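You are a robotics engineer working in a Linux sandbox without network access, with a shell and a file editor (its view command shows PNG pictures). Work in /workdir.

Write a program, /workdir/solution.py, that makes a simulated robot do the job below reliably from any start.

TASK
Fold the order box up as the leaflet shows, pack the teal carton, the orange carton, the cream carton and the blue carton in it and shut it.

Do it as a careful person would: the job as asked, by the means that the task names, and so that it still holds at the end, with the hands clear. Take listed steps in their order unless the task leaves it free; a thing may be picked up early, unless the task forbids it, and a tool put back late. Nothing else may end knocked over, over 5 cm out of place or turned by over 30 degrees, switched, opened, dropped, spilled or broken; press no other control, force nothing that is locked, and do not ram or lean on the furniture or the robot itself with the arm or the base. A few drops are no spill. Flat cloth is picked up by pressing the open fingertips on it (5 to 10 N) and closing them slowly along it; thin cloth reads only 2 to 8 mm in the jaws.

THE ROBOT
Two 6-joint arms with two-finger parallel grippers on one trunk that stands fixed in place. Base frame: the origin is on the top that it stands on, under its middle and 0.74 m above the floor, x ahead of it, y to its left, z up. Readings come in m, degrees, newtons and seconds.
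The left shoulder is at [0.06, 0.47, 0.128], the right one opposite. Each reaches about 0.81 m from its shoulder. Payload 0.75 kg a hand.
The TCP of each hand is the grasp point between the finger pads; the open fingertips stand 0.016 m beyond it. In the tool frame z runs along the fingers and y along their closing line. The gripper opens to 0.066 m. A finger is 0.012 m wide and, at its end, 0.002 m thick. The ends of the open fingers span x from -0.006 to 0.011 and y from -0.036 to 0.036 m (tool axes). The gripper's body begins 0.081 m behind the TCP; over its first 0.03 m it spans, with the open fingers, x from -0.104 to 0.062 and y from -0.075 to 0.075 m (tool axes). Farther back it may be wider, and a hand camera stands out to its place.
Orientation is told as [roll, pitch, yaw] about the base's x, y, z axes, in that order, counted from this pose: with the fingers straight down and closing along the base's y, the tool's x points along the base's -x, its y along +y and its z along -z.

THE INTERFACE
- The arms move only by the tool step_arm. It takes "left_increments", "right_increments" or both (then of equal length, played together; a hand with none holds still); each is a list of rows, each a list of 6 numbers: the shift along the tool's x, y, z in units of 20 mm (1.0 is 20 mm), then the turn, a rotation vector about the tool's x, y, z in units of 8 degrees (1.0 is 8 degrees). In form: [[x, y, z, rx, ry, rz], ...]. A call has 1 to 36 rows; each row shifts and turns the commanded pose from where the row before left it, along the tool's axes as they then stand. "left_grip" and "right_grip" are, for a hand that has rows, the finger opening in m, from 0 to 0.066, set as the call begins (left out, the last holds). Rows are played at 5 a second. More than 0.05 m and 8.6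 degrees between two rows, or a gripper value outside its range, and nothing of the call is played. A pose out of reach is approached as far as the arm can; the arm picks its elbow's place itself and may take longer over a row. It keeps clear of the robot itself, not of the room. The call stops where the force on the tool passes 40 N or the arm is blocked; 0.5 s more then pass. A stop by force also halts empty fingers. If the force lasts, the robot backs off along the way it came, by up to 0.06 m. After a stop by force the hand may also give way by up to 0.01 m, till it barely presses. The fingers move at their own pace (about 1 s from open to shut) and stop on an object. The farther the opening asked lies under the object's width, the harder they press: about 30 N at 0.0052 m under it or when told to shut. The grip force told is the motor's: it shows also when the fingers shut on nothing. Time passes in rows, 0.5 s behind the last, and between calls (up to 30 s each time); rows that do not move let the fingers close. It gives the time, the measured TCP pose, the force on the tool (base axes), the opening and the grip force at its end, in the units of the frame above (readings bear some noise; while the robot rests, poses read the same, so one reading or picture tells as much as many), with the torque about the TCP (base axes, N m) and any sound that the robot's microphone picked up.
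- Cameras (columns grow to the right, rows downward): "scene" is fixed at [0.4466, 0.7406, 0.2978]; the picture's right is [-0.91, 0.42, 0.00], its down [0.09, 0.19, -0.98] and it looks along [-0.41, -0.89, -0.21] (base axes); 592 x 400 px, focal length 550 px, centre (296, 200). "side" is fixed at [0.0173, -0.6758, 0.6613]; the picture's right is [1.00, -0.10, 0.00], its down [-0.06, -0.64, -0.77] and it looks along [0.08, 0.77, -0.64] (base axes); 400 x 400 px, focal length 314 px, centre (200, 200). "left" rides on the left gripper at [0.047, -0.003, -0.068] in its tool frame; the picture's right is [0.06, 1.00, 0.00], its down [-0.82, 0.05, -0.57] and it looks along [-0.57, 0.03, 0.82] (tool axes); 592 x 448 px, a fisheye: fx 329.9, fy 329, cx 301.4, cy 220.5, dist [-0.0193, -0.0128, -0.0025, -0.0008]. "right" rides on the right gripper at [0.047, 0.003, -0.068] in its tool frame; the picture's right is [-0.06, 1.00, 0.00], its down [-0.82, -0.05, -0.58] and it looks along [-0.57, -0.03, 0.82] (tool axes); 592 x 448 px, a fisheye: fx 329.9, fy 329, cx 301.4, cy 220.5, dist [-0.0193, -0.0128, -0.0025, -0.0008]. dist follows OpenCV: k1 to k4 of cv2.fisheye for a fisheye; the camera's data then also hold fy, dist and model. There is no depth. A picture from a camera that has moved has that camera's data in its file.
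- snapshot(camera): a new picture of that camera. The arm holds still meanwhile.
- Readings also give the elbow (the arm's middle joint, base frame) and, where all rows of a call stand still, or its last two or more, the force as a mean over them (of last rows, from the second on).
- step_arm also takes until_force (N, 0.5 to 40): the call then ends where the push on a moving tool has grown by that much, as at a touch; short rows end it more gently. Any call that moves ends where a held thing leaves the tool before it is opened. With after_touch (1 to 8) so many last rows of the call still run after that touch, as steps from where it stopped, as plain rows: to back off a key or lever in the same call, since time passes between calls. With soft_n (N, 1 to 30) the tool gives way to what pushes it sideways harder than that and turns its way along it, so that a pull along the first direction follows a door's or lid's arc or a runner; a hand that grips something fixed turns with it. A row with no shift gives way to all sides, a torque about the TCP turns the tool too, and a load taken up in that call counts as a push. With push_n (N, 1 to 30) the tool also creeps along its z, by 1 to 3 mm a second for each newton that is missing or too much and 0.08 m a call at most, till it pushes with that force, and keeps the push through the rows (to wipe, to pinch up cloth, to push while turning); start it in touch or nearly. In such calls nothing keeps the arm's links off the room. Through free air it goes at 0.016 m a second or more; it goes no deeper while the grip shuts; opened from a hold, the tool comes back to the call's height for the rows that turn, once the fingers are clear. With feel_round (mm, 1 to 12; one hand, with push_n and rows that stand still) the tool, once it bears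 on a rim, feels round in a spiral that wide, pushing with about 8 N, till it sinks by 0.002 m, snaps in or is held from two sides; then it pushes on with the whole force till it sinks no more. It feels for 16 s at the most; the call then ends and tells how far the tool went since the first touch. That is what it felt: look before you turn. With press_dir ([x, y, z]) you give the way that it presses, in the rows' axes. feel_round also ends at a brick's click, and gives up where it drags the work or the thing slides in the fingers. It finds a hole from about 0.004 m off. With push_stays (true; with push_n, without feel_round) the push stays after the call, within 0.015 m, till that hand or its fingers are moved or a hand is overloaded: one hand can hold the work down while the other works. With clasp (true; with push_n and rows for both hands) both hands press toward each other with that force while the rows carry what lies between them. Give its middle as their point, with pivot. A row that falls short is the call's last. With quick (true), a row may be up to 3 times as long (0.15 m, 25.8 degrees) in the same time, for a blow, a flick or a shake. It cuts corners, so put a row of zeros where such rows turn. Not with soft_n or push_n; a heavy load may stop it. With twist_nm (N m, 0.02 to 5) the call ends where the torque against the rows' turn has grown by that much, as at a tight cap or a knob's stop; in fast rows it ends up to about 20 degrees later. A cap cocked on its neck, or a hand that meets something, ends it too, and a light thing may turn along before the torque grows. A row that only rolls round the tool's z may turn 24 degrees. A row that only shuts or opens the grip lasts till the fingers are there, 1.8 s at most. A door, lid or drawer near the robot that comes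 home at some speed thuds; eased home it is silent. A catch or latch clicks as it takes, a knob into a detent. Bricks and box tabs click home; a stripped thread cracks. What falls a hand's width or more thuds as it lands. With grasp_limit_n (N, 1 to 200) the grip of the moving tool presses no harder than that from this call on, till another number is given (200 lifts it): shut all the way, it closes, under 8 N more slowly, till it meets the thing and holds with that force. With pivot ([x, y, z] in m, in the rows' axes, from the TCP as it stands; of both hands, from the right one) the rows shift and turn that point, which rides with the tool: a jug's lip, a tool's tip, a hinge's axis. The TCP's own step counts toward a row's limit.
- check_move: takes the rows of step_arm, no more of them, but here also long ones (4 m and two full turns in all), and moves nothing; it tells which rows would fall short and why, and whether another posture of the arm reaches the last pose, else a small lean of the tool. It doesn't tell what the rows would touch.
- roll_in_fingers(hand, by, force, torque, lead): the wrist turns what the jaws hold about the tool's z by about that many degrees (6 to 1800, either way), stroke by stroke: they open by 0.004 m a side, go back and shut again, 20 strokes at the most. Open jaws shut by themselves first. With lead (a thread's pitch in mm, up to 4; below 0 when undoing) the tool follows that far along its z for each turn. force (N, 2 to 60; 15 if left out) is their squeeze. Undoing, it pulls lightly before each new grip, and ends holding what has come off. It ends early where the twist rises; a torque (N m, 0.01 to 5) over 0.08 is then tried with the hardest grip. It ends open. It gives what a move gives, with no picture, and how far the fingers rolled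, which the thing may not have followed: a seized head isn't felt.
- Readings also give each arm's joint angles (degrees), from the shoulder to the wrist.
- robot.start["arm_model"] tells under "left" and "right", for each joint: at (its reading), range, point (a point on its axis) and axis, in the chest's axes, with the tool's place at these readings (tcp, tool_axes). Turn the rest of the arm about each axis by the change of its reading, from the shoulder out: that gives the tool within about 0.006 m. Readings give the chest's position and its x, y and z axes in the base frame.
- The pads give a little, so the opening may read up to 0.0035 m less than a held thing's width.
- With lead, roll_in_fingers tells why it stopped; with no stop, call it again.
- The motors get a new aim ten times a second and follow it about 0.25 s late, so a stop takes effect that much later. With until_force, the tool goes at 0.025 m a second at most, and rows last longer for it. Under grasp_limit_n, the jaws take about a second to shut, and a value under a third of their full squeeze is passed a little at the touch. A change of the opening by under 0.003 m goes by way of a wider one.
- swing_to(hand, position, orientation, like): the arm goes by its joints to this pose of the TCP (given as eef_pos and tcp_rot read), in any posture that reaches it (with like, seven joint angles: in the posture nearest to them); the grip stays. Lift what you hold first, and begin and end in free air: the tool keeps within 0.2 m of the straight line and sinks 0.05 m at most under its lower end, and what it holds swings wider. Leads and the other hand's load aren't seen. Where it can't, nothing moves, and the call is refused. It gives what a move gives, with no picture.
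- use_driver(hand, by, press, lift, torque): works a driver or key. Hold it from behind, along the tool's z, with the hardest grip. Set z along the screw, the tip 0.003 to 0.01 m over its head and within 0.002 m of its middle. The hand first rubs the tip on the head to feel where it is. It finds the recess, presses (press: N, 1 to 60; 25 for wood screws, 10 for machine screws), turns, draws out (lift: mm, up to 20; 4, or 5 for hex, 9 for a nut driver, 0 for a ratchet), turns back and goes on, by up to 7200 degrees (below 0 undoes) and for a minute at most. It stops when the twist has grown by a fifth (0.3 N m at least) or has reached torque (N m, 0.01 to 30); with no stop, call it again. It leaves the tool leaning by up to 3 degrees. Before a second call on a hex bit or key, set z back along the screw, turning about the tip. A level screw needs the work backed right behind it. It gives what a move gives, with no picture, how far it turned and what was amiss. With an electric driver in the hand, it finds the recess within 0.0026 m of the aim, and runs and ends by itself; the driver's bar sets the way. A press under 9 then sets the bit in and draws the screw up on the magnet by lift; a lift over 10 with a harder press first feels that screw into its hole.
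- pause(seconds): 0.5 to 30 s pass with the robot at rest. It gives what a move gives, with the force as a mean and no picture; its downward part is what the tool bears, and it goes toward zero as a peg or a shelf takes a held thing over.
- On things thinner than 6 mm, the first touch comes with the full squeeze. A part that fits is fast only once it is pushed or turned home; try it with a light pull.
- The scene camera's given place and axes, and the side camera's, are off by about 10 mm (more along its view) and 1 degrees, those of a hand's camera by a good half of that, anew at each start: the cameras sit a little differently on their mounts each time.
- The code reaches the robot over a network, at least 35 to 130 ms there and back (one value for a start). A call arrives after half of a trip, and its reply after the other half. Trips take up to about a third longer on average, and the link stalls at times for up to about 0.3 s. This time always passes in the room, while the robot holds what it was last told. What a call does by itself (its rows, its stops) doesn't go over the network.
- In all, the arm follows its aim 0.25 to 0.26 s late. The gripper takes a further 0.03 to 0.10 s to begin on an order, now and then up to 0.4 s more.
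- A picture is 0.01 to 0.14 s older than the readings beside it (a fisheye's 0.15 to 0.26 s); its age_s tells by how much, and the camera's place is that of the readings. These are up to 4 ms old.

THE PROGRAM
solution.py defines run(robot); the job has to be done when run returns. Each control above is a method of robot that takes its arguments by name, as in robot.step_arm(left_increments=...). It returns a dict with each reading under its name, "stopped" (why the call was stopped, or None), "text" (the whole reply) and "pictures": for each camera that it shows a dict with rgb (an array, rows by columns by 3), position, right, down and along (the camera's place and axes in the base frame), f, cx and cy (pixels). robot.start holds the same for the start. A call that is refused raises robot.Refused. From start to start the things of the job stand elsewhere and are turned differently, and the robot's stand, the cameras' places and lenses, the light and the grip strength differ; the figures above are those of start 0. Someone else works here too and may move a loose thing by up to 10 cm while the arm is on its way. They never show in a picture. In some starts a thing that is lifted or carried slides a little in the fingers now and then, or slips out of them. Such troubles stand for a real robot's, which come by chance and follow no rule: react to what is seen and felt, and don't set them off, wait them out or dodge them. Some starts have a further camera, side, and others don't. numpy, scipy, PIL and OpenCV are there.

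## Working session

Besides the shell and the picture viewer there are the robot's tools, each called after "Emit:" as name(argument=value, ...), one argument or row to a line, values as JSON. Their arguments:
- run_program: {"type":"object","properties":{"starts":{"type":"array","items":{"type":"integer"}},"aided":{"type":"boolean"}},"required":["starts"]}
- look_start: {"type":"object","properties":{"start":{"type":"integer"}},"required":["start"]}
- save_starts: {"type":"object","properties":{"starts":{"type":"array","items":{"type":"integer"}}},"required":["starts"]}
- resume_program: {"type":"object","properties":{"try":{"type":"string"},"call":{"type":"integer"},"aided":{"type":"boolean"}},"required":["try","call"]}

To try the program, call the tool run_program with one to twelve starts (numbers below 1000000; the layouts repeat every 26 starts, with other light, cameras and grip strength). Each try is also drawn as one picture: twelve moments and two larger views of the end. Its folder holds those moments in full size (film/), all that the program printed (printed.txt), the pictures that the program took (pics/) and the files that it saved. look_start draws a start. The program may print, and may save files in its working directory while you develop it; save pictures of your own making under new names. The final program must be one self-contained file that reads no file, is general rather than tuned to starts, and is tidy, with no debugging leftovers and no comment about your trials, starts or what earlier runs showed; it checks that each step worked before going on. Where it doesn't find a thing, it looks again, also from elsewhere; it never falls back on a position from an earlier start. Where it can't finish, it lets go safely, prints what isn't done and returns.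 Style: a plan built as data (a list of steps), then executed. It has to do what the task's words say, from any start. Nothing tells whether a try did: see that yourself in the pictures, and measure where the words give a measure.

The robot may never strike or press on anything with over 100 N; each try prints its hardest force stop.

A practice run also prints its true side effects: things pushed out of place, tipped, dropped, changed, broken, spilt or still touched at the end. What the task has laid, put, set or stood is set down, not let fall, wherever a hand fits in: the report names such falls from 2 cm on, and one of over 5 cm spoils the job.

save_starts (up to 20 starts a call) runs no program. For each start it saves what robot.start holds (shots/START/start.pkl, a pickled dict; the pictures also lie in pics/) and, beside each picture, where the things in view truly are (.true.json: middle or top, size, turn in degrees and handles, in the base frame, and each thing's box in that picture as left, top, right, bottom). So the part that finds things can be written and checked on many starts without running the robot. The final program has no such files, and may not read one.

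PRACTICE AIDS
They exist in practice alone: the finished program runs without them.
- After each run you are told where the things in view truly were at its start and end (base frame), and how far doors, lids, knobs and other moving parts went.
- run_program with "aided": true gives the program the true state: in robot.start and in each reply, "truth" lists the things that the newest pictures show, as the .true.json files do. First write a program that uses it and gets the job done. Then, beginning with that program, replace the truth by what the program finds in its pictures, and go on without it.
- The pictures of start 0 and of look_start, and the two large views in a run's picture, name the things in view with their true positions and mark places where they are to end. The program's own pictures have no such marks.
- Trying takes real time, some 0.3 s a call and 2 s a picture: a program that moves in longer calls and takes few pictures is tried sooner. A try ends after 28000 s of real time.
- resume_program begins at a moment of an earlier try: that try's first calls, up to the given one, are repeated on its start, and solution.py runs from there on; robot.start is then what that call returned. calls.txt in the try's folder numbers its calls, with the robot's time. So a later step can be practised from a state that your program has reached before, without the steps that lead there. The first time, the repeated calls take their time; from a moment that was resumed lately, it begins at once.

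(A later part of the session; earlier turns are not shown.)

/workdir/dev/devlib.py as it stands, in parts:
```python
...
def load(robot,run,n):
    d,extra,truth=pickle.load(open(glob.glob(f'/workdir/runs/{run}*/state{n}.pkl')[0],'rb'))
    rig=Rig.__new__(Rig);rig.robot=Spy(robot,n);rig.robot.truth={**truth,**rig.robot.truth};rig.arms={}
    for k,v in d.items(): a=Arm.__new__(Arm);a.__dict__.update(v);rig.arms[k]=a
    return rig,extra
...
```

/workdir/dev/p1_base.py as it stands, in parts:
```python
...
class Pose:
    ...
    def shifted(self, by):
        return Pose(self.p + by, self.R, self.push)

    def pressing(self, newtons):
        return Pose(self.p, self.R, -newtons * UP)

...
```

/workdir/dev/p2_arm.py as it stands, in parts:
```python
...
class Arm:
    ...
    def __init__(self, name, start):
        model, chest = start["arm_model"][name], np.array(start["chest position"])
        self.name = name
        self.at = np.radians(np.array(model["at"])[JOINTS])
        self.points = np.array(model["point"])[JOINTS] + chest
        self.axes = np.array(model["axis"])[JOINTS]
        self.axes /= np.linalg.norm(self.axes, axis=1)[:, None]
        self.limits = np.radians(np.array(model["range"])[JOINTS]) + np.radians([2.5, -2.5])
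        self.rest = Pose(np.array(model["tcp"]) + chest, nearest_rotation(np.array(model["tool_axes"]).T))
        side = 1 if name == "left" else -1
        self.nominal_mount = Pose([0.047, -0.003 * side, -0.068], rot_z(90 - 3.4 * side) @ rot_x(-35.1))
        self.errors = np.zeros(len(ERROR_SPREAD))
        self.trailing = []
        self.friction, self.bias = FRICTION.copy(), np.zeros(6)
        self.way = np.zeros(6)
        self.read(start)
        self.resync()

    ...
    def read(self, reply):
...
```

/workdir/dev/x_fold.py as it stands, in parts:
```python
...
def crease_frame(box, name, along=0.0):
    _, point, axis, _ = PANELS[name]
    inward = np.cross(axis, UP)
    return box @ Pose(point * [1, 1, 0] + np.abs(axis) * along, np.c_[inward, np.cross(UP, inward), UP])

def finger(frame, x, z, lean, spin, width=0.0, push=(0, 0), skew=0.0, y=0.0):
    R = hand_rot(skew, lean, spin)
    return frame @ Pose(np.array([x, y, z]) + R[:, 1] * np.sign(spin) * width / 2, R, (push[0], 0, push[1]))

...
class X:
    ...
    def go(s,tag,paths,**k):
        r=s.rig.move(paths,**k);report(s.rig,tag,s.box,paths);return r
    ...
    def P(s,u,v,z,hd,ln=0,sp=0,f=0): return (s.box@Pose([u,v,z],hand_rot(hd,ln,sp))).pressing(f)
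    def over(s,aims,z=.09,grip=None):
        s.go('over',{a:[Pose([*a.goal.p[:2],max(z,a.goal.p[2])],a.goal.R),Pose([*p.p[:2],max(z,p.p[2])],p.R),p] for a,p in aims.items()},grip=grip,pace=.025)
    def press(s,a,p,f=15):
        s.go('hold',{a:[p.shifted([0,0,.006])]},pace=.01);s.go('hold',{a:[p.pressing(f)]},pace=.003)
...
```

```bash
cd /workdir; cat dev/p4_vision.py dev/coll.py dev/mont.py; cat runs/022_start24/printed.txt | tail -70
```

```text
# ---------------------------------------------------------------- seeing

class View:
    """A picture of a hand camera, with the readings of its arm."""

    def __init__(self, picture, arm):
        self.arm, self.q, self.way, self.width = arm, arm.q.copy(), arm.way.copy(), arm.width
        self.torque = arm.weight_torque(self.q)
        self.rgb = np.asarray(picture["rgb"]).astype(np.float32)
        self.focal, self.centre = np.array([picture["f"], picture["fy"]]), np.array([picture["cx"], picture["cy"]])
        self.dist = np.asarray(picture["dist"], float)
        self.grey = gaussian_filter(self.rgb.mean(axis=2), 0.6)
        self.white = float(np.percentile(self.rgb.min(axis=2), 92))
        dark = gaussian_filter(self.rgb.max(axis=2), 1.0) < max(45.0, 0.36 * self.white)
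        dark = cv2.morphologyEx(dark.astype(np.uint8), cv2.MORPH_OPEN, np.ones((15, 15), np.uint8))
        self.blocked = cv2.dilate(dark, np.ones((11, 11), np.uint8))  # by the fingers or the lens's rim

    def camera(self, errors=None):
        arm = self.arm
        errors = arm.errors if errors is None else errors
        return arm.chain(self.q + arm.deviation(self.torque, self.way, errors))[0] @ arm.mount(errors)

    def pixels(self, points):
        """Pixels of points in the camera's frame."""
        off = np.hypot(points[..., 0], points[..., 1]) + 1e-12
        angle = np.arctan2(off, points[..., 2])
        square, k = np.minimum(angle, 1.2) ** 2, self.dist
        radius = angle * (1 + square * (k[0] + square * (k[1] + square * (k[2] + square * k[3]))))
        return self.centre + self.focal * points[..., :2] * (radius / off)[..., None]

    def rays(self, pixels):
        lens = np.array([[self.focal[0], 0, self.centre[0]], [0, self.focal[1], self.centre[1]], [0, 0, 1]])
        flat = cv2.fisheye.undistortPoints(np.asarray(pixels, float).reshape(-1, 1, 2), lens, self.dist).reshape(-1, 2)
        return np.c_[flat, np.ones(len(flat))]

    @staticmethod
    def sample(image, pixels, outside=np.nan, order=1):
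        return map_coordinates(image, [pixels[..., 1], pixels[..., 0]], order=order, cval=outside)

    def from_above(self, grid):
        """Colours seen at the places of a grid in the base frame, and where there is a free view."""
        pixels = self.pixels(self.camera().inv() @ grid).astype(np.float32)
        colours = cv2.remap(self.rgb, pixels[..., 0], pixels[..., 1], cv2.INTER_LINEAR)
        return colours, self.sample(self.blocked, pixels, outside=1, order=0) == 0


def finger_corners(view, side):
    """The two corners of one open fingertip (side -1: at the picture's left), in pixels."""
    light = gaussian_filter(view.rgb.max(axis=2), 0.7)
    roll = rot_z(3.4 if view.arm.name == "left" else -3.4)[:2, :2]
    shape = np.array([[60 * side, 26], [0, 0], [-4 * side, 29], [20 * side, 88]]) @ roll.T

    def along_edges(shape):
        rows = []
        for i in range(3):
            length = np.linalg.norm(shape[i + 1] - shape[i])
            way = (shape[i + 1] - shape[i]) / length
            rows += [(*(shape[i] + way * t), -side * way[1], side * way[0], i) for t in np.arange(5, length - 4, 2.0)]
        rows = np.array(rows)
        return rows[:, :2], rows[:, 2:4], rows[:, 4]

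    points, normals, _ = along_edges(shape)
    shifts = np.stack(np.meshgrid(np.arange(-60, 61, 2) + 301 + side * 118, np.arange(96, 230, 2)), -1).reshape(-1, 1, 2)
    outer, inner = (np.log(view.sample(light, shifts + points + k * normals, 0) + 15) for k in (3, -3))
    score = np.minimum(outer - inner, 0.6).mean(axis=1)
    if score.max() < 0.45:
        return None
    shape = shape + shifts[score.argmax(), 0]
    reach = np.arange(-6, 6.1, 0.25)
    for _ in range(2):
        points, normals, edge = along_edges(shape)
        profile = view.sample(light, points[:, None] + normals[:, None] * reach[:, None], 0)
        found = points + normals * reach[2:-2][(profile[:, 4:] - profile[:, :-4]).argmax(axis=1)][:, None]
        lines = [cv2.fitLine(found[edge == i].astype(np.float32), cv2.DIST_HUBER, 0.3, 0.01, 0.01).ravel() for i in range(3)]
        for i, (a, b) in enumerate(zip(lines, lines[1:]), 1):
            shape[i] = a[2:] + a[:2] * np.linalg.lstsq(np.array([a[:2], -b[:2]]).T, b[2:] - a[2:], rcond=None)[0][0]
        for i, line in ((0, lines[0]), (3, lines[2])):
            shape[i] = line[2:] + line[:2] * ((shape[i] - line[2:]) @ line[:2])
    return shape[1:3]


def fingertips_in_camera(view):
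    """The middle of the open fingertips in the camera's frame, or None."""
    corners = [finger_corners(view, side) for side in (-1, 1)]
    if corners[0] is None or corners[1] is None:
        return None
    across, middles = view.arm.nominal_mount.R[1] * view.width, []
    for a, b in zip(view.rays(corners[0]), view.rays(corners[1])):
        depth = np.linalg.lstsq(np.array([-a, b]).T, across, rcond=None)[0]
        middles.append((a * depth[0] + b * depth[1]) / 2)
    return np.mean(middles, axis=0) if abs(np.linalg.norm(middles[0] - middles[1]) - 0.0104) < 0.001 else None


def find_blank(views):
    """Rough pose of the flat blank: where its outline best covers what is white on the table."""
    cell = 0.004
    xs, ys = np.arange(-0.45, 0.75, cell), np.arange(-0.6, 0.6, cell)
    grid = np.stack([*np.meshgrid(xs, ys), np.full((len(ys), len(xs)), CARD)], -1)
    votes = np.zeros(grid.shape[:2], np.float32)
    for view in views:
        colours, free = view.from_above(grid)
        least = colours.min(axis=2)
        near = np.linalg.norm(grid - view.camera().p, axis=2) < 0.7
        white = np.percentile(least[free & near], 93)
        votes += (free & near) * np.where((least > 0.68 * white) & (least > 0.75 * colours.max(axis=2)), 1, -1)
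    votes, best, half = np.clip(votes, -1, 1).astype(np.float32), (-np.inf, None), 82
    for yaw in np.arange(-180, 180, 3.0):
        mask = np.zeros((2 * half + 1,) * 2, np.uint8)
        for *_, outline in PANELS.values():
            cv2.fillPoly(mask, [np.round((outline @ rot_z(yaw)[:2, :2].T / cell + half) * 8).astype(np.int32)], 1, shift=3)
        template = 2.0 * mask - cv2.dilate(mask, np.ones((13, 13), np.uint8))
        score = cv2.matchTemplate(votes, template.astype(np.float32), cv2.TM_CCORR) / np.abs(template).sum()
        row, column = np.unravel_index(score.argmax(), score.shape)
        if score.max() > best[0]:
            best = (score.max(), on_table(xs[column + half], ys[row + half], yaw))
    return best[1] if best[0] > 0.4 else None


def fit_flat(view, box, searches=(24, 14, 8, 4, 3)):
    """Pose of the camera in the frame of the flat blank and its information matrix; None if the edges do not fit."""
    points = np.c_[EDGE_PLACE, np.full(len(EDGE_PLACE), CARD)]
    outward = np.c_[EDGE_NORMAL, np.zeros(len(points))]
    along = np.cross(UP, outward)
    camera = box.inv() @ view.camera()
    for search in searches:
        seen = camera.inv()
        pixels = view.pixels(seen @ points)
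        normal = (view.pixels(seen @ (points + along * 1e-4)) - pixels)[:, ::-1] * [1, -1]
        normal *= np.sign(((view.pixels(seen @ (points + outward * 1e-4)) - pixels) * normal).sum(axis=1))[:, None]
        normal /= np.linalg.norm(normal, axis=1)[:, None] + 1e-12
        reach = np.arange(-search - 1, search + 1.1, 0.25)
        profile = view.sample(view.grey, pixels[:, None] + normal[:, None] * reach[:, None])
        drop = np.nan_to_num(profile[:, :-8] - profile[:, 8:])
        best = drop.argmax(axis=1)
        found = pixels + normal * reach[4:-4][best][:, None]
        free = view.sample(view.blocked, pixels, outside=1, order=0) == 0
        use = free & (view.sample(view.blocked, found, outside=1, order=0) == 0) & (drop.max(axis=1) > 0.08 * view.white)
        use &= (best > 0) & (best < drop.shape[1] - 1)
        if use.sum() < 60:
            return None

        def nudged(x):
            return Pose(camera.p + x[:3], exp_rot(x[3:]) @ camera.R)

        def misses(x):
            return np.r_[((view.pixels(nudged(x).inv() @ points[use]) - found[use]) * normal[use]).sum(axis=1),
                         x * search * [20, 20, 20, 5, 5, 5]]

        fit = least_squares(misses, np.zeros(6), loss="cauchy", f_scale=search * 0.15, x_scale=0.01, max_nfev=15)
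        camera = nudged(fit.x)
    view.share = (np.abs(fit.fun[:-6]) < 0.8).sum() / free.sum()
    return (camera, fit.jac.T @ fit.jac) if view.share > 0.55 else None


def calibrate(arms, sightings, tips, boxes):
    """Fits the arms' errors and the poses of the blank to sightings: (view, number of the pose, camera, information)."""
    count = len(ERROR_SPREAD)
    floor = np.diag(np.r_[[0.0005] * 3, np.radians([0.12] * 3)] ** 2)
    weights = [np.linalg.cholesky(np.linalg.inv(0.5 * np.linalg.inv(info) + floor)).T for *_, info in sightings]

    def unpack(x):
        errors = {arm: x[i * count:(i + 1) * count] * ERROR_SPREAD for i, arm in enumerate(arms)}
        moves = x[len(arms) * count:].reshape(-1, 3)
        return errors, [on_table(*(np.r_[box.p[:2], box.yaw] + move * [0.01, 0.01, 2])) for box, move in zip(boxes, moves)]

    def misses(x):
        errors, poses = unpack(x)
        rows = [x[:len(arms) * count]]
        for (view, number, camera, _), weight in zip(sightings, weights):
            model = poses[number].inv() @ view.camera(errors[view.arm])
            rows.append(weight @ np.r_[model.p - camera.p, log_rot(model.R @ camera.R.T)])
        rows += [(arm.mount(errors[arm]) @ tips[arm] - TIP - [0, 0, 0.0003]) / 0.0004 for arm in arms if arm in tips]
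        return np.concatenate(rows)

    first = np.r_[np.concatenate([arm.errors / ERROR_SPREAD for arm in arms]), np.zeros(3 * len(boxes))]
    fit = least_squares(misses, first, loss="soft_l1", f_scale=2.0, max_nfev=8, diff_step=None)
    errors, poses = unpack(fit.x)
    for arm in arms:
        arm.errors = errors[arm]
        arm.goal = arm.true_tool(arm.q_goal, arm.way) @ Pose(TIP)
    return poses, fit.fun[len(arms) * count:][:6 * len(sightings)].reshape(-1, 6)

from scipy.spatial import cKDTree
def _brick(lo,hi,lo2=None,hi2=None,h=(0,1),d=6):
    lo,hi=np.array(lo,float),np.array(hi,float);lo2=lo if lo2 is None else np.array(lo2,float);hi2=hi if hi2 is None else np.array(hi2,float)
    P=[];hs=np.linspace(h[0],h[1],int((h[1]-h[0])/d)+2)
    for i,z in enumerate(hs):
        t=(z-h[0])/(h[1]-h[0]);a=lo+(lo2-lo)*t;b=hi+(hi2-hi)*t
        xs=np.linspace(a[0],b[0],int((b[0]-a[0])/d)+2);ys=np.linspace(a[1],b[1],int((b[1]-a[1])/d)+2)
        for x in xs:
            for y in ys:
                if i in(0,len(hs)-1) or x in(xs[0],xs[-1]) or y in(ys[0],ys[-1]): P.append((x,y,-z))
    return np.array(P)/1000
_F=np.vstack([_brick((-5,0),(5,1.5),(-32,6),(23,27),(0,65),3),_brick((-32,6),(23,27),(-22,8),(15,27),(65,90))])
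_B=np.vstack([_brick((-30,-75),(16,75),h=(90,117)),_brick((-45,-16),(28,16),h=(100,150)),_brick((-127,-27),(-45,27),h=(110,157)),_brick((15,-11),(60,11),h=(80,110)),_brick((-33,-33),(33,33),h=(150,245),d=10)])
def hand_points(tip,w,arm=None,q=None):
    f=_F+[0,w/2,0];P=tip@np.vstack([f,f*[1,-1,1],_B])
    if arm is not None:
        pts=arm.chain(q)[2];a,b=pts[2],pts[4];ax=(b-a)/np.linalg.norm(b-a);e1=np.cross(ax,UP);e1/=np.linalg.norm(e1);e2=np.cross(ax,e1)
        P=np.vstack([P,[a+(b-a)*t+.033*(np.cos(k)*e1+np.sin(k)*e2) for t in np.linspace(0,1,25) for k in np.arange(0,6.28,.6)]])
    return P
def mast_gap(P):
    foot=np.maximum(np.hypot(P[:,0],P[:,1])-.046,P[:,2]-.09)
    a=np.array([0,0,.09]);ax=np.array([-.37,0,.93]);t=np.maximum((P-a)@ax,0)
    return min(foot.min(),(np.linalg.norm(P-a-t[:,None]*ax,axis=1)-.022).min())
def panel_gaps(P,box,angles):
    out={}
    for n,T in panel_poses(angles).items():
        l=(box@T).inv()@P;o=PANELS[n][3];l=l[np.abs(l[:,2]-.0015)<.02]
        l=l[np.all((l[:,:2]>o.min(0)-.02)&(l[:,:2]<o.max(0)+.02),1)]
        if not len(l): continue
        d=np.full(len(l),np.inf);ins=np.zeros(len(l),bool)
        for a,b in zip(o,np.roll(o,-1,0)):
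            t=np.clip((l[:,:2]-a)@(b-a)/((b-a)@(b-a)),0,1);d=np.minimum(d,np.linalg.norm(l[:,:2]-a-t[:,None]*(b-a),axis=1))
            if a[1]!=b[1]: ins^=((a[1]>l[:,1])!=(b[1]>l[:,1]))&(l[:,0]<a[0]+(l[:,1]-a[1])/(b[1]-a[1])*(b[0]-a[0]))
        out[n]=np.hypot(np.where(ins,0,d),np.maximum(np.abs(l[:,2]-.0015)-.0015,0)).min()
    return out
def draw(hands,box,angles,scale=1.3,size=420,centre=(0,.03,.1)):
    ims=[];B=box.inv()
    for a,b in((0,1),(0,2),(1,2)):
        im=np.full((size,size+80,3),255,np.uint8)
        px=lambda P:np.round(np.c_[size/2+40+(P[:,a]-centre[a])*1e3*scale*(.7 if b==1 else 1),size/2-(P[:,b]-centre[b])*1e3*scale*(.7 if b==1 else 1)]).astype(np.int32)
        for P,c in zip(hands,((255,140,100),(100,140,255))):
            for x,y in px(B@P):
                if 0<=x<size+80 and 0<=y<size: im[y,x]=c
        for n,T in panel_poses(angles).items():
            o=PANELS[n][3];cv2.polylines(im,[px(T@np.c_[o,o[:,0]*0+.0015])],True,(0,0,0))
        ims.append(im)
    return np.hstack(ims)
import sys,glob,cv2,numpy as np
# mont.py run cols sel...   sel: python slice over non-start pictures
run=glob.glob(f'/workdir/runs/{sys.argv[1]}*')[0];cols=int(sys.argv[2]);f=[x for x in sorted(glob.glob(run+'/pics/*.png'),key=lambda x:int(x.split('/')[-1].split('_')[0])) if '/000_' not in x]
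sel=sys.argv[3] if len(sys.argv)>3 else ':'
f=[f[int(i)] for i in sel.split(',')] if ':' not in sel else eval(f'f[{sel}]')
sc=float(sys.argv[4]) if len(sys.argv)>4 else 1
g=[]
for x in f:
    im=cv2.imread(x)
    if 'left' in x.split('/')[-1] or 'right' in x.split('/')[-1]: im=im[::-1,::-1]
    c=np.zeros((448,592,3),np.uint8);c[:im.shape[0],:im.shape[1]]=im;c=cv2.resize(c,None,fx=sc,fy=sc,interpolation=cv2.INTER_AREA if sc<1 else cv2.INTER_CUBIC);cv2.putText(c,x.split('/')[-1][:-4],(5,15),0,.5,(0,255,255));g.append(c)
while len(g)%cols: g.append(g[0]*0)
cv2.imwrite('/workdir/tmp/a.png',np.vstack([np.hstack(g[i:i+cols]) for i in range(0,len(g),cols)]));print(len(f))
28 down l at[-130   -2    4] e[-0.6 -2.   1.4] F[ 0  0 17] w40.3 g0.8 box [0.165, 0.116, 0.002] -100.0 t0 
29 edge l at[-129   -1    4] e[-3.8 -1.3  1.2] F[-22 -10  24] w42.0 g6.3 box [0.165, 0.116, 0.002] -100.0 t0 
      12 -6 [-52.85  -1.84   1.24] -0.06915696569703657
30 edge l at[-123    0    4] e[ 2.2 -0.3  1.3] F[-20 -11  18] w41.9 g6.7 box [0.165, 0.116, 0.002] -100.0 t0 
      17 -7 [-46.77  -0.7    1.07] -0.23894196644064009
31 edge l at[-122    0    4] e[2.9 0.1 1.7] F[-19  -7  24] w42.9 g9.7 box [0.165, 0.116, 0.002] -100.0 t0 
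      23 -9 [-46.51  -0.34   1.29] -0.012340935469124913
32 edge l at[-122    0    5] e[3.  0.1 1.8] F[-17  -7   7] w42.9 g9.3 box [0.165, 0.116, 0.002] -100.0 t0 
      23 -6 [-46.42  -0.24   1.33] 0.0273801332773241
33 edge l at[-122    0    5] e[3.  0.2 1.8] F[-17  -7   7] w42.6 g10.0 box [0.165, 0.116, 0.002] -100.0 t0 
      23 -3 [-46.28  -0.18   1.41] 0.09934833535493086
34 edge l at[-122    0    5] e[3.  0.3 1.8] F[-15  -3   0] w42.8 g8.8 box [0.165, 0.116, 0.002] -100.0 t0 
      23 0 [-46.34  -0.13   1.44] 0.13395062849363157
35 edge l at[-122    1    5] e[3.1 0.8 2.1] F[-17  -6  -3] w42.8 g8.9 box [0.165, 0.116, 0.002] -100.0 t0 
      23 3 [-46.26   0.36   1.71] 0.4012272706937227
36 edge l at[-121    1    5] e[3.7 1.4 2.2] F[-15  -3  -2] w43.0 g9.6 box [0.165, 0.115, 0.002] -100.0 t0 
      23 6 [-45.77   0.98   1.71] 0.40060176113204626
37 edge l at[-121    1    5] e[3.5 1.4 2.3] F[-18  -7  -9] w42.9 g9.4 box [0.165, 0.115, 0.002] -100.0 t0 
      23 9 [-45.86   0.94   1.81] 0.5038862428589017
38 edge l at[-121    2    6] e[3.5 1.8 2.8] F[-17  -5  -8] w43.0 g9.1 box [0.165, 0.115, 0.002] -100.0 t0 ls=1
      23 12 [-45.93   1.34   2.31] 0.9986305675449467
39 edge l at[-121    3    6] e[3.9 2.5 3.5] F[-19  -5  -6] w43.2 g10.1 box [0.166, 0.115, 0.002] -101.0 t0 ls=2
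      23 15 [-45.68   1.93   2.92] 1.6100348390608652
40 crack l at[-120    4   15] e[4.6 4.3 4.5] F[-20  -8 -11] w42.9 g9.1 box [0.166, 0.114, 0.002] -101.0 t0 ls=12
      23 15 [-44.39   3.87  11.31]
41 crack l at[-98  13  35] e[24.9 12.7 17.2] F[-2  1 -5] w40.0 g0.0 box [0.166, 0.114, 0.002] -101.0 t0 ls=2
      22 15 [-20.86  12.63  30.37]
42 crack l at[-93  13  42] e[27.6 12.6 17.4] F[-1  1 -6] w40.0 g0.1 box [0.166, 0.114, 0.002] -101.0 t0 ls=2
      26 15 [-15.51  12.26  37.41]
43 off l at[-135    0   24] e[ 2.2 -0.2 -1.1] F[ 8  5 -2] w40.0 g0.0 box [0.166, 0.114, 0.002] -101.0 t0 ls=2
44 scoop l at[-137   -5   21] e[ 0.4 -1.5 -1.2] F[-1  2  4] w50.1 g0.1 box [0.166, 0.115, 0.002] -101.0 t0 ls=2
45 scoop l at[-126   -4   20] e[-4.3 -0.6 -1.8] F[-14  -9   8] w50.2 g1.4 box [0.166, 0.115, 0.002] -101.0 t0 ls=2
46 fold l at[-57  -2  48] e[-1.1  0.7  0.2] F[-7 -6  4] w49.9 g0.1 box [0.166, 0.115, 0.002] -101.0 t0 ls=130
  wait box [0.167, 0.115, 0.002] -101.0 t0 ls=133
48 back l at[-108   -2   44] e[-1.7  1.  -0. ] F[3 1 4] w50.1 g0.1 box [0.167, 0.115, 0.002] -101.0 t0 ls=78
49 up l at[-129   -4  104] e[-2.6 -0.7 -0.4] F[ 1 -1 -6] w50.1 g0.0 | r at[ 1  6 68] e[ 1.1  5.8 -6.4] F[-1  1 -6] w0.0 g23.2 box [0.166, 0.113, 0.002] -101.0 t0 ls=78
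50 over r at[130  -1  35] e[-0.6 -0.8  2. ] F[-1 -1  4] w40.0 g0.0 | l at[ 0 -1 35] e[-0.4 -1.3  0.9] F[1 2 3] w0.0 g23.3 box [0.166, 0.113, 0.002] -101.0 t0 ls=78
51 hold l at[ 0 -1 11] e[-0.4 -1.2  0.2] F[0 2 5] w0.0 g23.6 box [0.166, 0.113, 0.002] -101.0 t0 ls=78
52 hold l at[-1 -2  6] e[-1.2 -1.6  1.5] F[-3 -1 22] w0.0 g23.5 box [0.166, 0.113, 0.002] -101.0 t0 ls=78
53 down r at[131   0  10] e[ 0.7 -0.3  1.4] F[-1 -1  4] w40.0 g0.1 box [0.166, 0.113, 0.002] -101.0 t0 ls=78
54 down r at[131   1   2] e[ 1.5  1.  -0.4] F[0 1 8] w40.0 g0.3 box [0.166, 0.113, 0.002] -101.0 t0 ls=78
55 edge r at[126   1   3] e[1.6 1.2 0.1] F[25  0  8] w42.0 g6.5 box [0.166, 0.113, 0.002] -101.0 t0 ls=78
      12 -6 [-50.59  -1.09  -0.02] 0.39494985943418043
56 edge r at[126   1   3] e[ 1.2  1.3 -0.2] F[24 -1 11] w42.8 g9.4 box [0.166, 0.113, 0.002] -101.0 t0 ls=78
      17 -7 [-50.59  -1.11  -0.39] 0.02878339881268177
57 edge r at[125   2   3] e[0.4 1.6 0.2] F[21 -1  0] w42.5 g8.0 box [0.166, 0.114, 0.002] -101.0 t0 ls=78
      17 -4 [-49.59  -1.44  -0.05] 0.3696717791153059
58 edge r at[125   2   3] e[-0.1  1.8  0.4] F[19  0 -2] w42.6 g9.0 box [0.166, 0.114, 0.002] -101.0 t0 ls=78
      17 -1 [-49.18  -1.52   0.11] 0.5323831764965847
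59 edge r at[124   2   3] e[-0.9  2.   0.5] F[12  0 -3] w42.9 g9.4 box [0.167, 0.115, 0.002] -101.0 t0 ls=78
      17 2 [-48.55  -1.75   0.11] 0.5298953850898245
60 edge r at[124   2   4] e[-1.1  2.   1. ] F[23 -1 -6] w42.9 g9.6 box [0.167, 0.115, 0.002] -101.0 t0 ls=78 rs=1
      17 5 [-48.33  -1.78   0.65] 1.0727445136983564
61 edge r at[123   2   5] e[-1.6  1.8  1.8] F[20  0 -8] w43.2 g10.1 box [0.167, 0.115, 0.002] -101.0 t0 ls=78 rs=2
      17 8 [-47.93  -1.65   1.38] 1.7935824125187616
62 crack r at[121   2  14] e[-3.3  2.1  3.5] F[23  1 -8] w43.4 g11.3 box [0.167, 0.116, 0.002] -101.0 t0 ls=78 rs=12
      17 8 [-46.02  -1.89  10.54]
63 crack r at[102   2  37] e[-20.7   1.8  18.8] F[ 0  0 -6] w40.0 g0.0 box [0.167, 0.116, 0.002] -101.0 t0 ls=78 rs=4
      14 8 [-25.08  -1.62  32.08]
64 crack r at[96  2 43] e[-24.1   1.8  18.3] F[ 1  1 -5] w40.0 g0.2 box [0.167, 0.116, 0.002] -101.0 t0 ls=78 rs=4
      18 8 [-19.    -1.58  38.24]
65 off r at[136   1  23] e[-0.8  1.4 -1.7] F[-12   0  -1] w40.0 g0.1 box [0.167, 0.116, 0.002] -101.0 t0 ls=78 rs=4
66 scoop r at[139  -6  21] e[ 0.1  1.5 -0.4] F[ 0 -1  3] w50.1 g0.1 box [0.167, 0.116, 0.002] -101.0 t0 ls=78 rs=4
67 scoop r at[127  -5  19] e[ 3.3  2.7 -2.2] F[12  0  2] w50.3 g0.8 box [0.167, 0.116, 0.002] -101.0 t0 ls=78 rs=7
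  !! 68 ['stopped in row 12 (right hand): the force on the tool passed its limit at 40 N (the readings are from after the stop); the commanded pose is now the measured one']
68 fold r at[112  -6  40] e[0. 0. 0.] F[-5  1 -2] w54.3 g0.9 box [0.167, 0.116, 0.002] -101.0 t0 ls=78 rs=38 rfe=-2
  wait box [0.167, 0.117, 0.002] -101.0 t0 ls=78 rs=36 rfe=-3
70 back r at[104  -6  55] e[-3.7  1.8 10.8] F[-10   0  -2] w51.7 g0.1 box [0.157, 0.142, 0.002] -93.0 t0 ls=78 rs=17
71 up r at[126  -1 115] e[-2.2  6.1 11. ] F[ 0  0 -6] w51.7 g0.0 | l at[-3  0 79] e[2.3 1.9 2.5] F[-1 -1 -6] w0.0 g22.5 box [0.157, 0.142, 0.002] -93.0 t0 ls=78 rs=17
STATE 71
```

View /workdir/start0/pics/000_side.png

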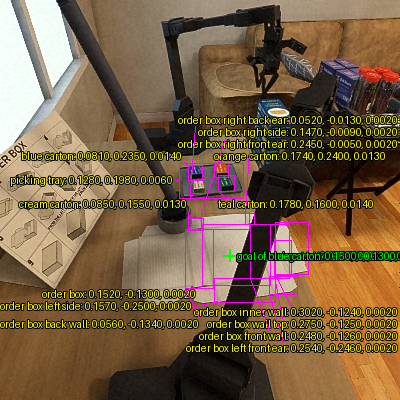

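View /workdir/runs/022_start24/film.png

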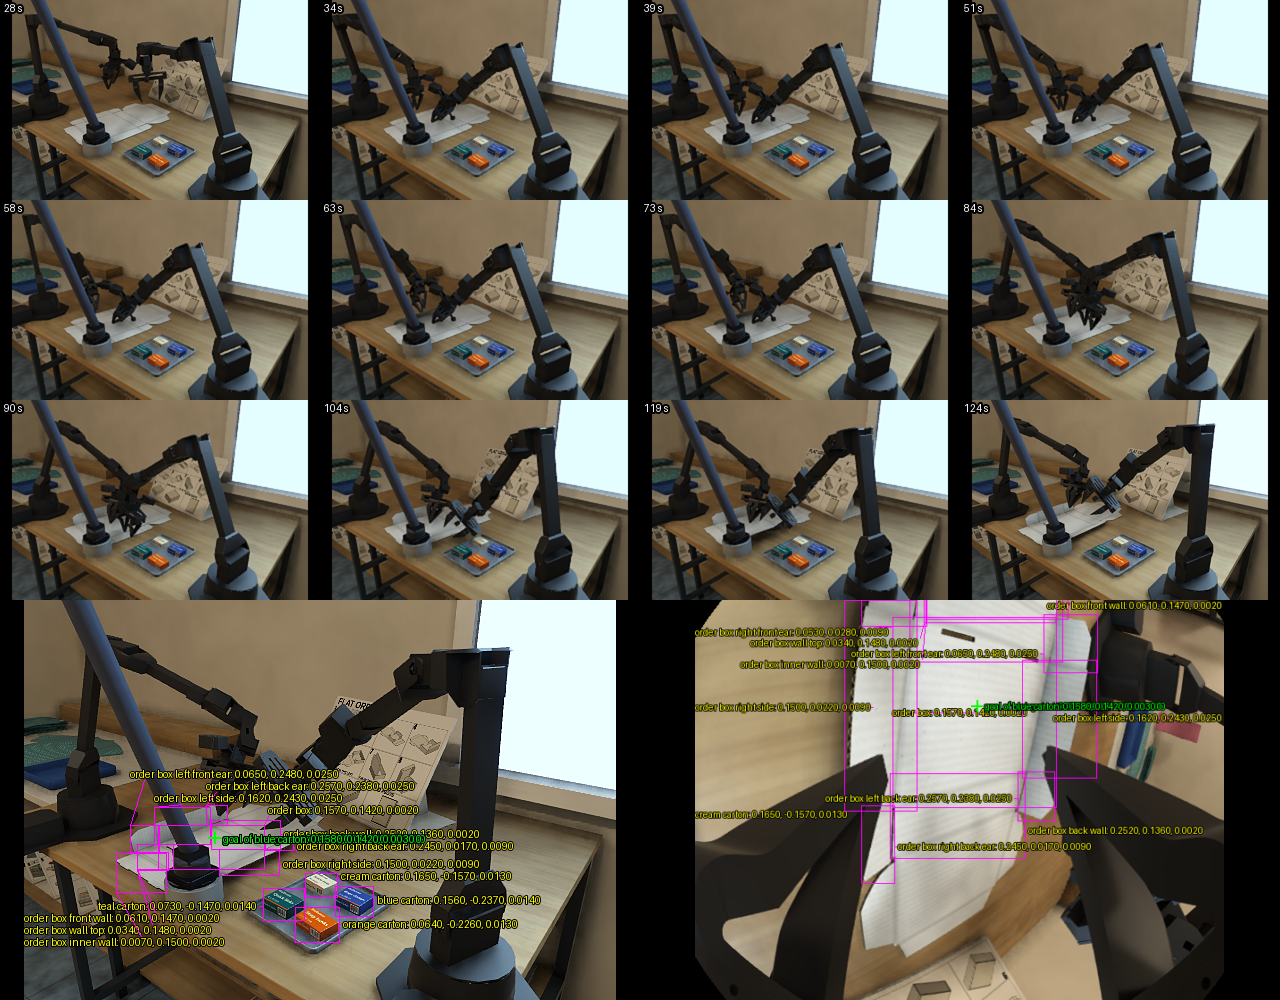

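```bash
cd /workdir
cat > solution.py <<'E'
import sys; sys.path.insert(0,'/workdir/dev')
import devlib; from devlib import *
exec(open('/workdir/dev/x_fold.py').read())
def crack2(s,a,C,L,spin,lim,lean=20,W=.062,skew=0):
    F=lambda x,z,push=(0,0):finger(C,x,z,lean,spin,W,push,skew)
    low=lambda:(C.inv()@(a.tip@np.array([0,-np.sign(spin)*a.width/2,0])))*1e3
    s.go('down',{a:[F(-L-.004,.006)]},grip={a:W},pace=.01)
    s.go('down',{a:[F(-L-.004,0,(0,-3))]},pace=.003);print('      ',low())
    s.go('shut',{a:[F(-L-.004,0,(8,-8))]},grip={a:0},grasp_limit_n=lim,wait=5);print('      ',low())
    for z in (.004,.009,.014,.019,.024,.03):
        s.go('lift',{a:[F(-L-.004,z,(12,0))]},pace=.002);print('      ',low())
        if a.width<.004: break
    s.go('off',{a:[F(-L-.012,z)]},grip={a:W},pace=.006,grasp_limit_n=200)
def run(robot):
    rig,box=load(robot,'018_start24',23);x=X(rig,box);L,R=x.L,x.R
    for name,a,h,spin,lim,hp in (('left side',L,R,-90,9,x.P(0,0,.0045,180+30,45,0)),('right side',R,L,90,13,x.P(0,0,.0045,-70,35,0))):
        C=crease_frame(box,name)
        x.over({a:finger(C,-.054,.03,20,spin,.062),h:hp.shifted([0,0,.03])},grip={a:.062,h:0})
        x.press(h,hp,18)
        crack2(x,a,C,.048,spin,lim)
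        x.go('up',{a:[a.goal.shifted(C.R@[0,0,.04])],h:[h.goal.pressing(0).shifted([0,0,.07])]})
E
```

```text
(no output)
```

Emit:
resume_program(
  try="018_start24",
  call=23,
  aided=true,
)

```text
start 24: the program ran to its end; ended at 71 s after 26 calls; force stops 0; side effects: none; picture: runs/023_start24/film.png
truly, at the start (base frame, m): order box middle [0.165, 0.116, 0.002], turned -100.0 degrees; teal carton middle [0.073, -0.147, 0.014], turned -93.0 degrees; order box inside top [0.167, 0.116, 0.003], turned -100.0 degrees; orange carton middle [0.064, -0.226, 0.013], turned -99.0 degrees; cream carton middle [0.165, -0.157, 0.013], turned -99.0 degrees; blue carton middle [0.156, -0.237, 0.014], turned -93.0 degrees; order box left back ear middle [0.28, 0.218, 0.002], turned to 0.0 degrees (shut 90.0, open 0.0); order box left lid wing middle [0.37, 0.191, 0.002], turned to 0.0 degrees (shut 90.0, open 0.0); order box left side middle [0.186, 0.235, 0.002], turned to 0.0 degrees (shut 90.0, open 0.0); order box left front ear middle [0.09, 0.252, 0.002], turned to -0.0 degrees (shut 90.0, open 0.0); order box lid middle [0.348, 0.084, 0.002], turned to 0.0 degrees (shut 90.0, open 0.0); order box back wall middle [0.259, 0.099, 0.002], turned to -0.0 degrees (shut 90.0, open 0.0)
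truly, at the end (base frame, m): order box middle [0.165, 0.116, 0.002], turned -100.0 degrees; teal carton middle [0.073, -0.147, 0.014], turned -93.0 degrees; order box inside top [0.167, 0.116, 0.003], turned -100.0 degrees; orange carton middle [0.064, -0.226, 0.013], turned -99.0 degrees; cream carton middle [0.165, -0.157, 0.013], turned -99.0 degrees; blue carton middle [0.156, -0.237, 0.014], turned -93.0 degrees; order box right side middle [0.145, -0.002, 0.008], turned to 15.7 degrees (shut 90.0, open 0.0); order box back wall middle [0.26, 0.1, 0.002], turned to 0.0 degrees (shut 90.0, open 0.0); order box right back ear middle [0.239, -0.018, 0.008], turned to 0.1 degrees (shut 90.0, open 0.0); order box front wall middle [0.071, 0.133, 0.002], turned to 0.1 degrees (shut 90.0, open 0.0); order box right front ear middle [0.049, 0.015, 0.008], turned to -1.0 degrees (shut 90.0, open 0.0); order box left side middle [0.186, 0.235, 0.002], turned to 0.1 degrees (shut 90.0, open 0.0); order box wall top middle [0.044, 0.138, 0.002], turned to -0.0 degrees (shut 90.0, open 0.0); order box left back ear middle [0.28, 0.218, 0.002], turned to 0.1 degrees (shut 90.0, open 0.0); order box inner wall middle [0.018, 0.142, 0.002], turned to -0.0 degrees (shut 90.0, open 0.0); order box left front ear middle [0.09, 0.252, 0.002], turned to 0.1 degrees (shut 90.0, open 0.0)
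truly, parts that move: order box left back ear turns from 90 (shut) to 0 (open) degrees: 0 at the start, 0 to 0.1 on the way, 0.1 at the end; order box left lid wing turns from 90 (shut) to 0 (open) degrees: 0 at the start, 0 to 0 on the way, 0 at the end; order box left side turns from 90 (shut) to 0 (open) degrees: 0 at the start, 0 to 9.2 on the way, 0.1 at the end; order box left front ear turns from 90 (shut) to 0 (open) degrees: -0 at the start, -0 to 0.1 on the way, 0.1 at the end; order box lid turns from 90 (shut) to 0 (open) degrees: 0 at the start, 0 to 0 on the way, 0 at the end; order box back wall turns from 90 (shut) to 0 (open) degrees: -0 at the start, -0 to 0.1 on the way, 0 at the end; order box right back ear turns from 90 (shut) to 0 (open) degrees: 0 at the start, 0 to 0.1 on the way, 0.1 at the end; order box right lid wing turns from 90 (shut) to 0 (open) degrees: 0 at the start, 0 to 0 on the way, 0 at the end
.2 -3. ] F[-12  -1  -8] w42.4 g5.7 box [0.165, 0.116, 0.002] -100.0 t0 ls=9
       [-46.54  -0.54   9.55]
32 lift l at[-111    4   30] e[7.9 4.1 5.6] F[ 1  1 -6] w24.3 g0.1 box [0.165, 0.116, 0.002] -100.0 t0 
       [-26.31   3.97  25.8 ]
33 lift l at[-112    2   34] e[7.1 2.3 4.5] F[-2 -1 -6] w0.9 g0.1 box [0.165, 0.116, 0.002] -100.0 t0 
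       [-16.23   2.32  33.98]
34 off l at[-128   -1   29] e[-0.9 -1.1 -0.4] F[ 5  5 -2] w62.3 g0.1 box [0.165, 0.116, 0.002] -100.0 t0 
35 up l at[-128    0   68] e[-1.   0.2 -1.7] F[ 0  0 -6] w62.3 g0.0 | r at[ 3  3 69] e[ 3.2  2.7 -5.8] F[ 1  0 -6] w0.0 g24.4 box [0.165, 0.112, 0.002] -100.0 t0 
36 over r at[122  -1  42] e[ 0.5 -1.4  1.3] F[-2  0  4] w62.3 g0.1 | l at[ 0  0 34] e[-0.4 -0.4 -0.5] F[1 2 4] w0.0 g25.9 box [0.165, 0.112, 0.002] -100.0 t0 
37 hold l at[ 1  0 10] e[ 0.8 -0.  -0.4] F[1 1 3] w0.0 g25.9 box [0.165, 0.112, 0.002] -100.0 t0 
38 hold l at[-1  0  5] e[-0.5 -0.3  1. ] F[ 1  6 28] w0.0 g25.9 box [0.165, 0.112, 0.002] -100.0 t0 
39 down r at[121   0  18] e[1.6 0.2 1.6] F[-2 -1  4] w62.3 g0.1 box [0.165, 0.112, 0.002] -100.0 t0 
40 down r at[122   0  11] e[2.9 0.1 0.4] F[-2 -1 11] w62.4 g0.2 box [0.165, 0.112, 0.002] -100.0 t0 
       [-55.18   0.29   0.54]
41 shut r at[126   1   7] e[ 7.1  0.8 -3.3] F[15  0 13] w43.8 g8.2 box [0.165, 0.113, 0.002] -100.0 t0 
       [-50.77  -0.62   0.35]
42 lift r at[127   1   7] e[ 7.9  1.2 -7.7] F[17 -1 -4] w39.9 g10.0 box [0.165, 0.114, 0.002] -100.0 t0 
       [-49.71  -0.96   0.64]
43 lift r at[127   3   9] e[  7.8   2.5 -11. ] F[18  0 -8] w36.1 g9.4 box [0.165, 0.115, 0.002] -100.0 t0 rs=1
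       [-47.79  -2.36   2.93]
44 lift r at[128   2  15] e[  8.4   2.  -10. ] F[24  1 -7] w32.5 g9.4 box [0.165, 0.115, 0.001] -100.0 t0 rs=9
       [-46.71  -1.84   9.52]
45 lift r at[128   2  21] e[ 8.5  2.  -8.9] F[20  0 -6] w28.1 g9.7 box [0.166, 0.116, 0.001] -100.0 t0 rs=17
       [-44.69  -1.9   16.27]
46 lift r at[122   2  37] e[2.4 1.9 2. ] F[23  1  0] w20.5 g7.9 box [0.166, 0.116, 0.001] -100.0 t0 rs=40 rfe=-3
       [-34.91  -1.8   33.13]
47 lift r at[109   2  48] e[-10.7   1.6   7.6] F[ 1 -1 -5] w5.1 g0.1 box [0.166, 0.116, 0.002] -100.0 t0 rs=16 rfe=-1
       [-14.49  -1.61  47.23]
48 off r at[130   1  37] e[ 2.5  0.9 -3.4] F[-9  0 -2] w62.1 g0.0 box [0.166, 0.116, 0.002] -100.0 t0 rs=16 rfe=-1
49 up r at[130   1  78] e[ 2.4  1.4 -2.8] F[ 0  0 -5] w62.1 g0.0 | l at[ 1  2 71] e[ 1.   1.8 -3.1] F[ 0  0 -6] w0.0 g25.8 box [0.165, 0.116, 0.002] -100.0 t0 rs=16 rfe=-1
```

```bash
cd /workdir; head -14 runs/023_start24/printed.txt; tail -30 runs/023_start24/calls.txt | cut -c1-150 | head -12
```

```text
24 over l at[-122   -2   41] e[-0.5 -2.5  0.9] F[1 0 5] w62.0 g0.0 | r at[ 0  2 37] e[0.3 2.1 2.6] F[-2 -1  3] w0.0 g24.0 box [0.165, 0.116, 0.002] -100.0 t0 
25 hold r at[ 1  3 12] e[0.9 2.9 1.9] F[-2 -1  4] w0.0 g23.6 box [0.165, 0.116, 0.002] -100.0 t0 
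26 hold r at[2 2 6] e[2.3 1.7 1.8] F[ 8  0 22] w0.0 g23.9 box [0.165, 0.116, 0.002] -100.0 t0 
27 down l at[-120    0   16] e[-0.9 -0.5 -0.1] F[1 2 4] w62.0 g0.1 box [0.165, 0.116, 0.002] -100.0 t0 
28 down l at[-120   -1   12] e[-0.4 -1.2  1.7] F[-5  0 24] w62.1 g0.5 box [0.165, 0.116, 0.002] -100.0 t0 
       [-52.47  -0.99   1.72]
29 shut l at[-122   -1    9] e[-2.3 -0.9 -1.2] F[-14  -7  17] w46.5 g4.8 box [0.165, 0.116, 0.002] -100.0 t0 
       [-47.06  -0.76   1.61]
30 lift l at[-123   -1   11] e[-3.5 -0.5 -3.9] F[-14  -2  -9] w43.8 g6.1 box [0.165, 0.116, 0.002] -100.0 t0 ls=2
       [-46.98  -0.89   3.39]
31 lift l at[-123    0   17] e[-3.7 -0.2 -3. ] F[-12  -1  -8] w42.4 g5.7 box [0.165, 0.116, 0.002] -100.0 t0 ls=9
       [-46.54  -0.54   9.55]
32 lift l at[-111    4   30] e[7.9 4.1 5.6] F[ 1  1 -6] w24.3 g0.1 box [0.165, 0.116, 0.002] -100.0 t0 
       [-26.31   3.97  25.8 ]
20 22.6 s snapshot
21 27.5 s step_arm
22 27.6 s snapshot
23 27.8 s snapshot
24 32.3 s step_arm
25 33.5 s step_arm
26 34.5 s step_arm
27 35.7 s step_arm
28 36.7 s step_arm
29 38.7 s step_arm
30 39.6 s step_arm
31 41.4 s step_arm
```

```bash
cd /workdir
cat dev/layouts.py; python3 - <<'E'
import json,glob
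for n in (0,24):
    names={}
    for f in glob.glob(f'/workdir/shots/{n}/pics/*.true.json'):
        d=json.load(open(f))
        d=d if isinstance(d,list) else d.get('things',d)
        for t in d: names[t['name']]=t
    for k,t in names.items():
        if 'order box ' not in k or 'inside' in k: print(n,{a:b for a,b in t.items() if a!='box'})
E
ls shots/24/pics shots/0/pics
```

```text
import sys,json,glob; sys.path.insert(0,'/workdir/dev')
from devlib import *
def truth(n):
    T={}
    for f in glob.glob(f'/workdir/shots/{n}/pics/*.true.json'):
        d=json.load(open(f))
        for t in (d if isinstance(d,list) else d.get('things',d)): T[t['name']]=t
    return T
if __name__=='__main__':
    tiles=[]
    for n in range(26):
        T=truth(n);im=np.full((300,260,3),255,np.uint8)
        px=lambda p:np.round(np.c_[130-np.asarray(p)[:,1]*260,200-np.asarray(p)[:,0]*260]).astype(np.int32)
        b=T['order box'];B=on_table(*b['centre'][:2],b['yaw'])
        for *_,o in PANELS.values(): cv2.polylines(im,[px(B@np.c_[o,o[:,0]*0])],True,(0,0,0))
        s=f"{n} box {b['centre'][:2]} {b['yaw']}"
        for k,t in T.items():
            if k.startswith('order box'): continue
            if 'size' in t and 'centre' in t:
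                P=on_table(*t['centre'][:2],t.get('yaw',0));c=np.array([[-1,-1,0],[1,-1,0],[1,1,0],[-1,1,0]])*np.array(t['size'])/2
                cv2.polylines(im,[px(P@c)],True,(200,0,0))
                if 'carton' not in k: s+=f" | {k} {t['centre'][:2]} {t.get('yaw')}"
        for c,r in(((0,0),.046),((.06,.47),.12),((.06,-.47),.12)): cv2.circle(im,tuple(int(v) for v in px([c])[0]),int(r*260),(0,0,255))
        cv2.putText(im,str(n),(5,15),0,.5,(0,0,0));cv2.rectangle(im,(0,0),(259,299),(200,200,200));tiles.append(im);print(s)
    tiles+=[tiles[0]*0]*2
    cv2.imwrite('/workdir/tmp/a.png',np.vstack([np.hstack(tiles[i:i+7]) for i in range(0,28,7)]))
0 {'name': 'order box', 'centre': [0.152, -0.13, 0.002], 'size': [0.193, 0.143, 0.003], 'yaw': 92.0, 'tilt': 0, 'foot_top_z': [0.0, 0.003]}
0 {'name': 'teal carton', 'centre': [0.178, 0.16, 0.014], 'size': [0.058, 0.042, 0.02], 'yaw': 96.0, 'tilt': 0, 'foot_top_z': [0.004, 0.024]}
0 {'name': 'order box inside', 'top': [0.15, -0.13, 0.003], 'size': [0.166, 0.106], 'yaw': 92.0}
0 {'name': 'orange carton', 'centre': [0.174, 0.24, 0.013], 'size': [0.062, 0.04, 0.018], 'yaw': 90.0, 'tilt': 0, 'foot_top_z': [0.004, 0.022]}
0 {'name': 'cream carton', 'centre': [0.085, 0.155, 0.013], 'size': [0.05, 0.036, 0.018], 'yaw': 90.0, 'tilt': 0, 'foot_top_z': [0.004, 0.022]}
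0 {'name': 'blue carton', 'centre': [0.081, 0.235, 0.014], 'size': [0.054, 0.04, 0.02], 'yaw': 96.0, 'tilt': 0, 'foot_top_z': [0.004, 0.024]}
0 {'name': 'picking tray', 'centre': [0.128, 0.198, 0.006], 'size': [0.17, 0.2, 0.012], 'yaw': 93.0, 'tilt': 0, 'foot_top_z': [0.0, 0.012]}
24 {'name': 'order box', 'centre': [0.165, 0.116, 0.002], 'size': [0.193, 0.143, 0.003], 'yaw': -100.0, 'tilt': 0, 'foot_top_z': [0.0, 0.003]}
24 {'name': 'teal carton', 'centre': [0.073, -0.147, 0.014], 'size': [0.058, 0.042, 0.02], 'yaw': -93.0, 'tilt': 0, 'foot_top_z': [0.004, 0.024]}
24 {'name': 'order box inside', 'top': [0.167, 0.116, 0.003], 'size': [0.166, 0.106], 'yaw': -100.0}
24 {'name': 'orange carton', 'centre': [0.064, -0.226, 0.013], 'size': [0.062, 0.04, 0.018], 'yaw': -99.0, 'tilt': 0, 'foot_top_z': [0.004, 0.022]}
24 {'name': 'cream carton', 'centre': [0.165, -0.157, 0.013], 'size': [0.05, 0.036, 0.018], 'yaw': -99.0, 'tilt': 0, 'foot_top_z': [0.004, 0.022]}
24 {'name': 'blue carton', 'centre': [0.156, -0.237, 0.014], 'size': [0.054, 0.04, 0.02], 'yaw': -93.0, 'tilt': 0, 'foot_top_z': [0.004, 0.024]}
shots/0/pics:
000_left.json
000_left.png
000_left.true.json
000_right.json
000_right.png
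000_right.true.json
000_scene.json
000_scene.png
000_scene.true.json
000_side.json
000_side.png
000_side.true.json

shots/24/pics:
000_left.json
000_left.png
000_left.true.json
000_right.json
000_right.png
000_right.true.json
000_scene.json
000_scene.png
000_scene.true.json
000_side.json
000_side.png
000_side.true.json
```

```bash
cd /workdir; cat > dev/tops.py <<'E'
import sys,json,glob,pickle; sys.path.insert(0,'/workdir/dev')
from layouts import *
def top(pic,xs,ys):
    G=np.stack([*np.meshgrid(xs,ys,indexing='ij'),np.zeros((len(xs),len(ys)))],-1)-np.array(pic['position'])
    c=G@np.array([pic['right'],pic['down'],pic['along']]).T
    px=(c[...,:2]/np.maximum(c[...,2:],1e-3)*pic['f']+[pic['cx'],pic['cy']]).astype(np.float32)
    return cv2.remap(np.asarray(pic['rgb'])[...,::-1].copy(),px[...,0],px[...,1],cv2.INTER_LINEAR)
xs=np.arange(.7,-.4,-.004);ys=np.arange(.5,-.5,-.004);tiles=[]
for n in map(int,sys.argv[2:]):
    S=pickle.load(open(f'/workdir/shots/{n}/start.pkl','rb'));P=S['pictures']
    if sys.argv[1] not in P: continue
    im=top(P[sys.argv[1]],xs,ys)
    for x in np.arange(-.3,.7,.1): r=int((.7-x)/.004);im[r,::6]=(0,255,255);cv2.putText(im,f'{x:.1f}',(0,r),0,.3,(0,255,255))
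    im[::6,125]=(0,255,255)
    cv2.putText(im,str(n),(200,15),0,.5,(0,255,0));tiles.append(im)
print(len(tiles))
while len(tiles)%6: tiles.append(tiles[0]*0)
cv2.imwrite('/workdir/tmp/a.png',np.vstack([np.hstack(tiles[i:i+6]) for i in range(0,len(tiles),6)]))
E
python3 dev/tops.py side $(seq 0 27)
```

```text
28
```

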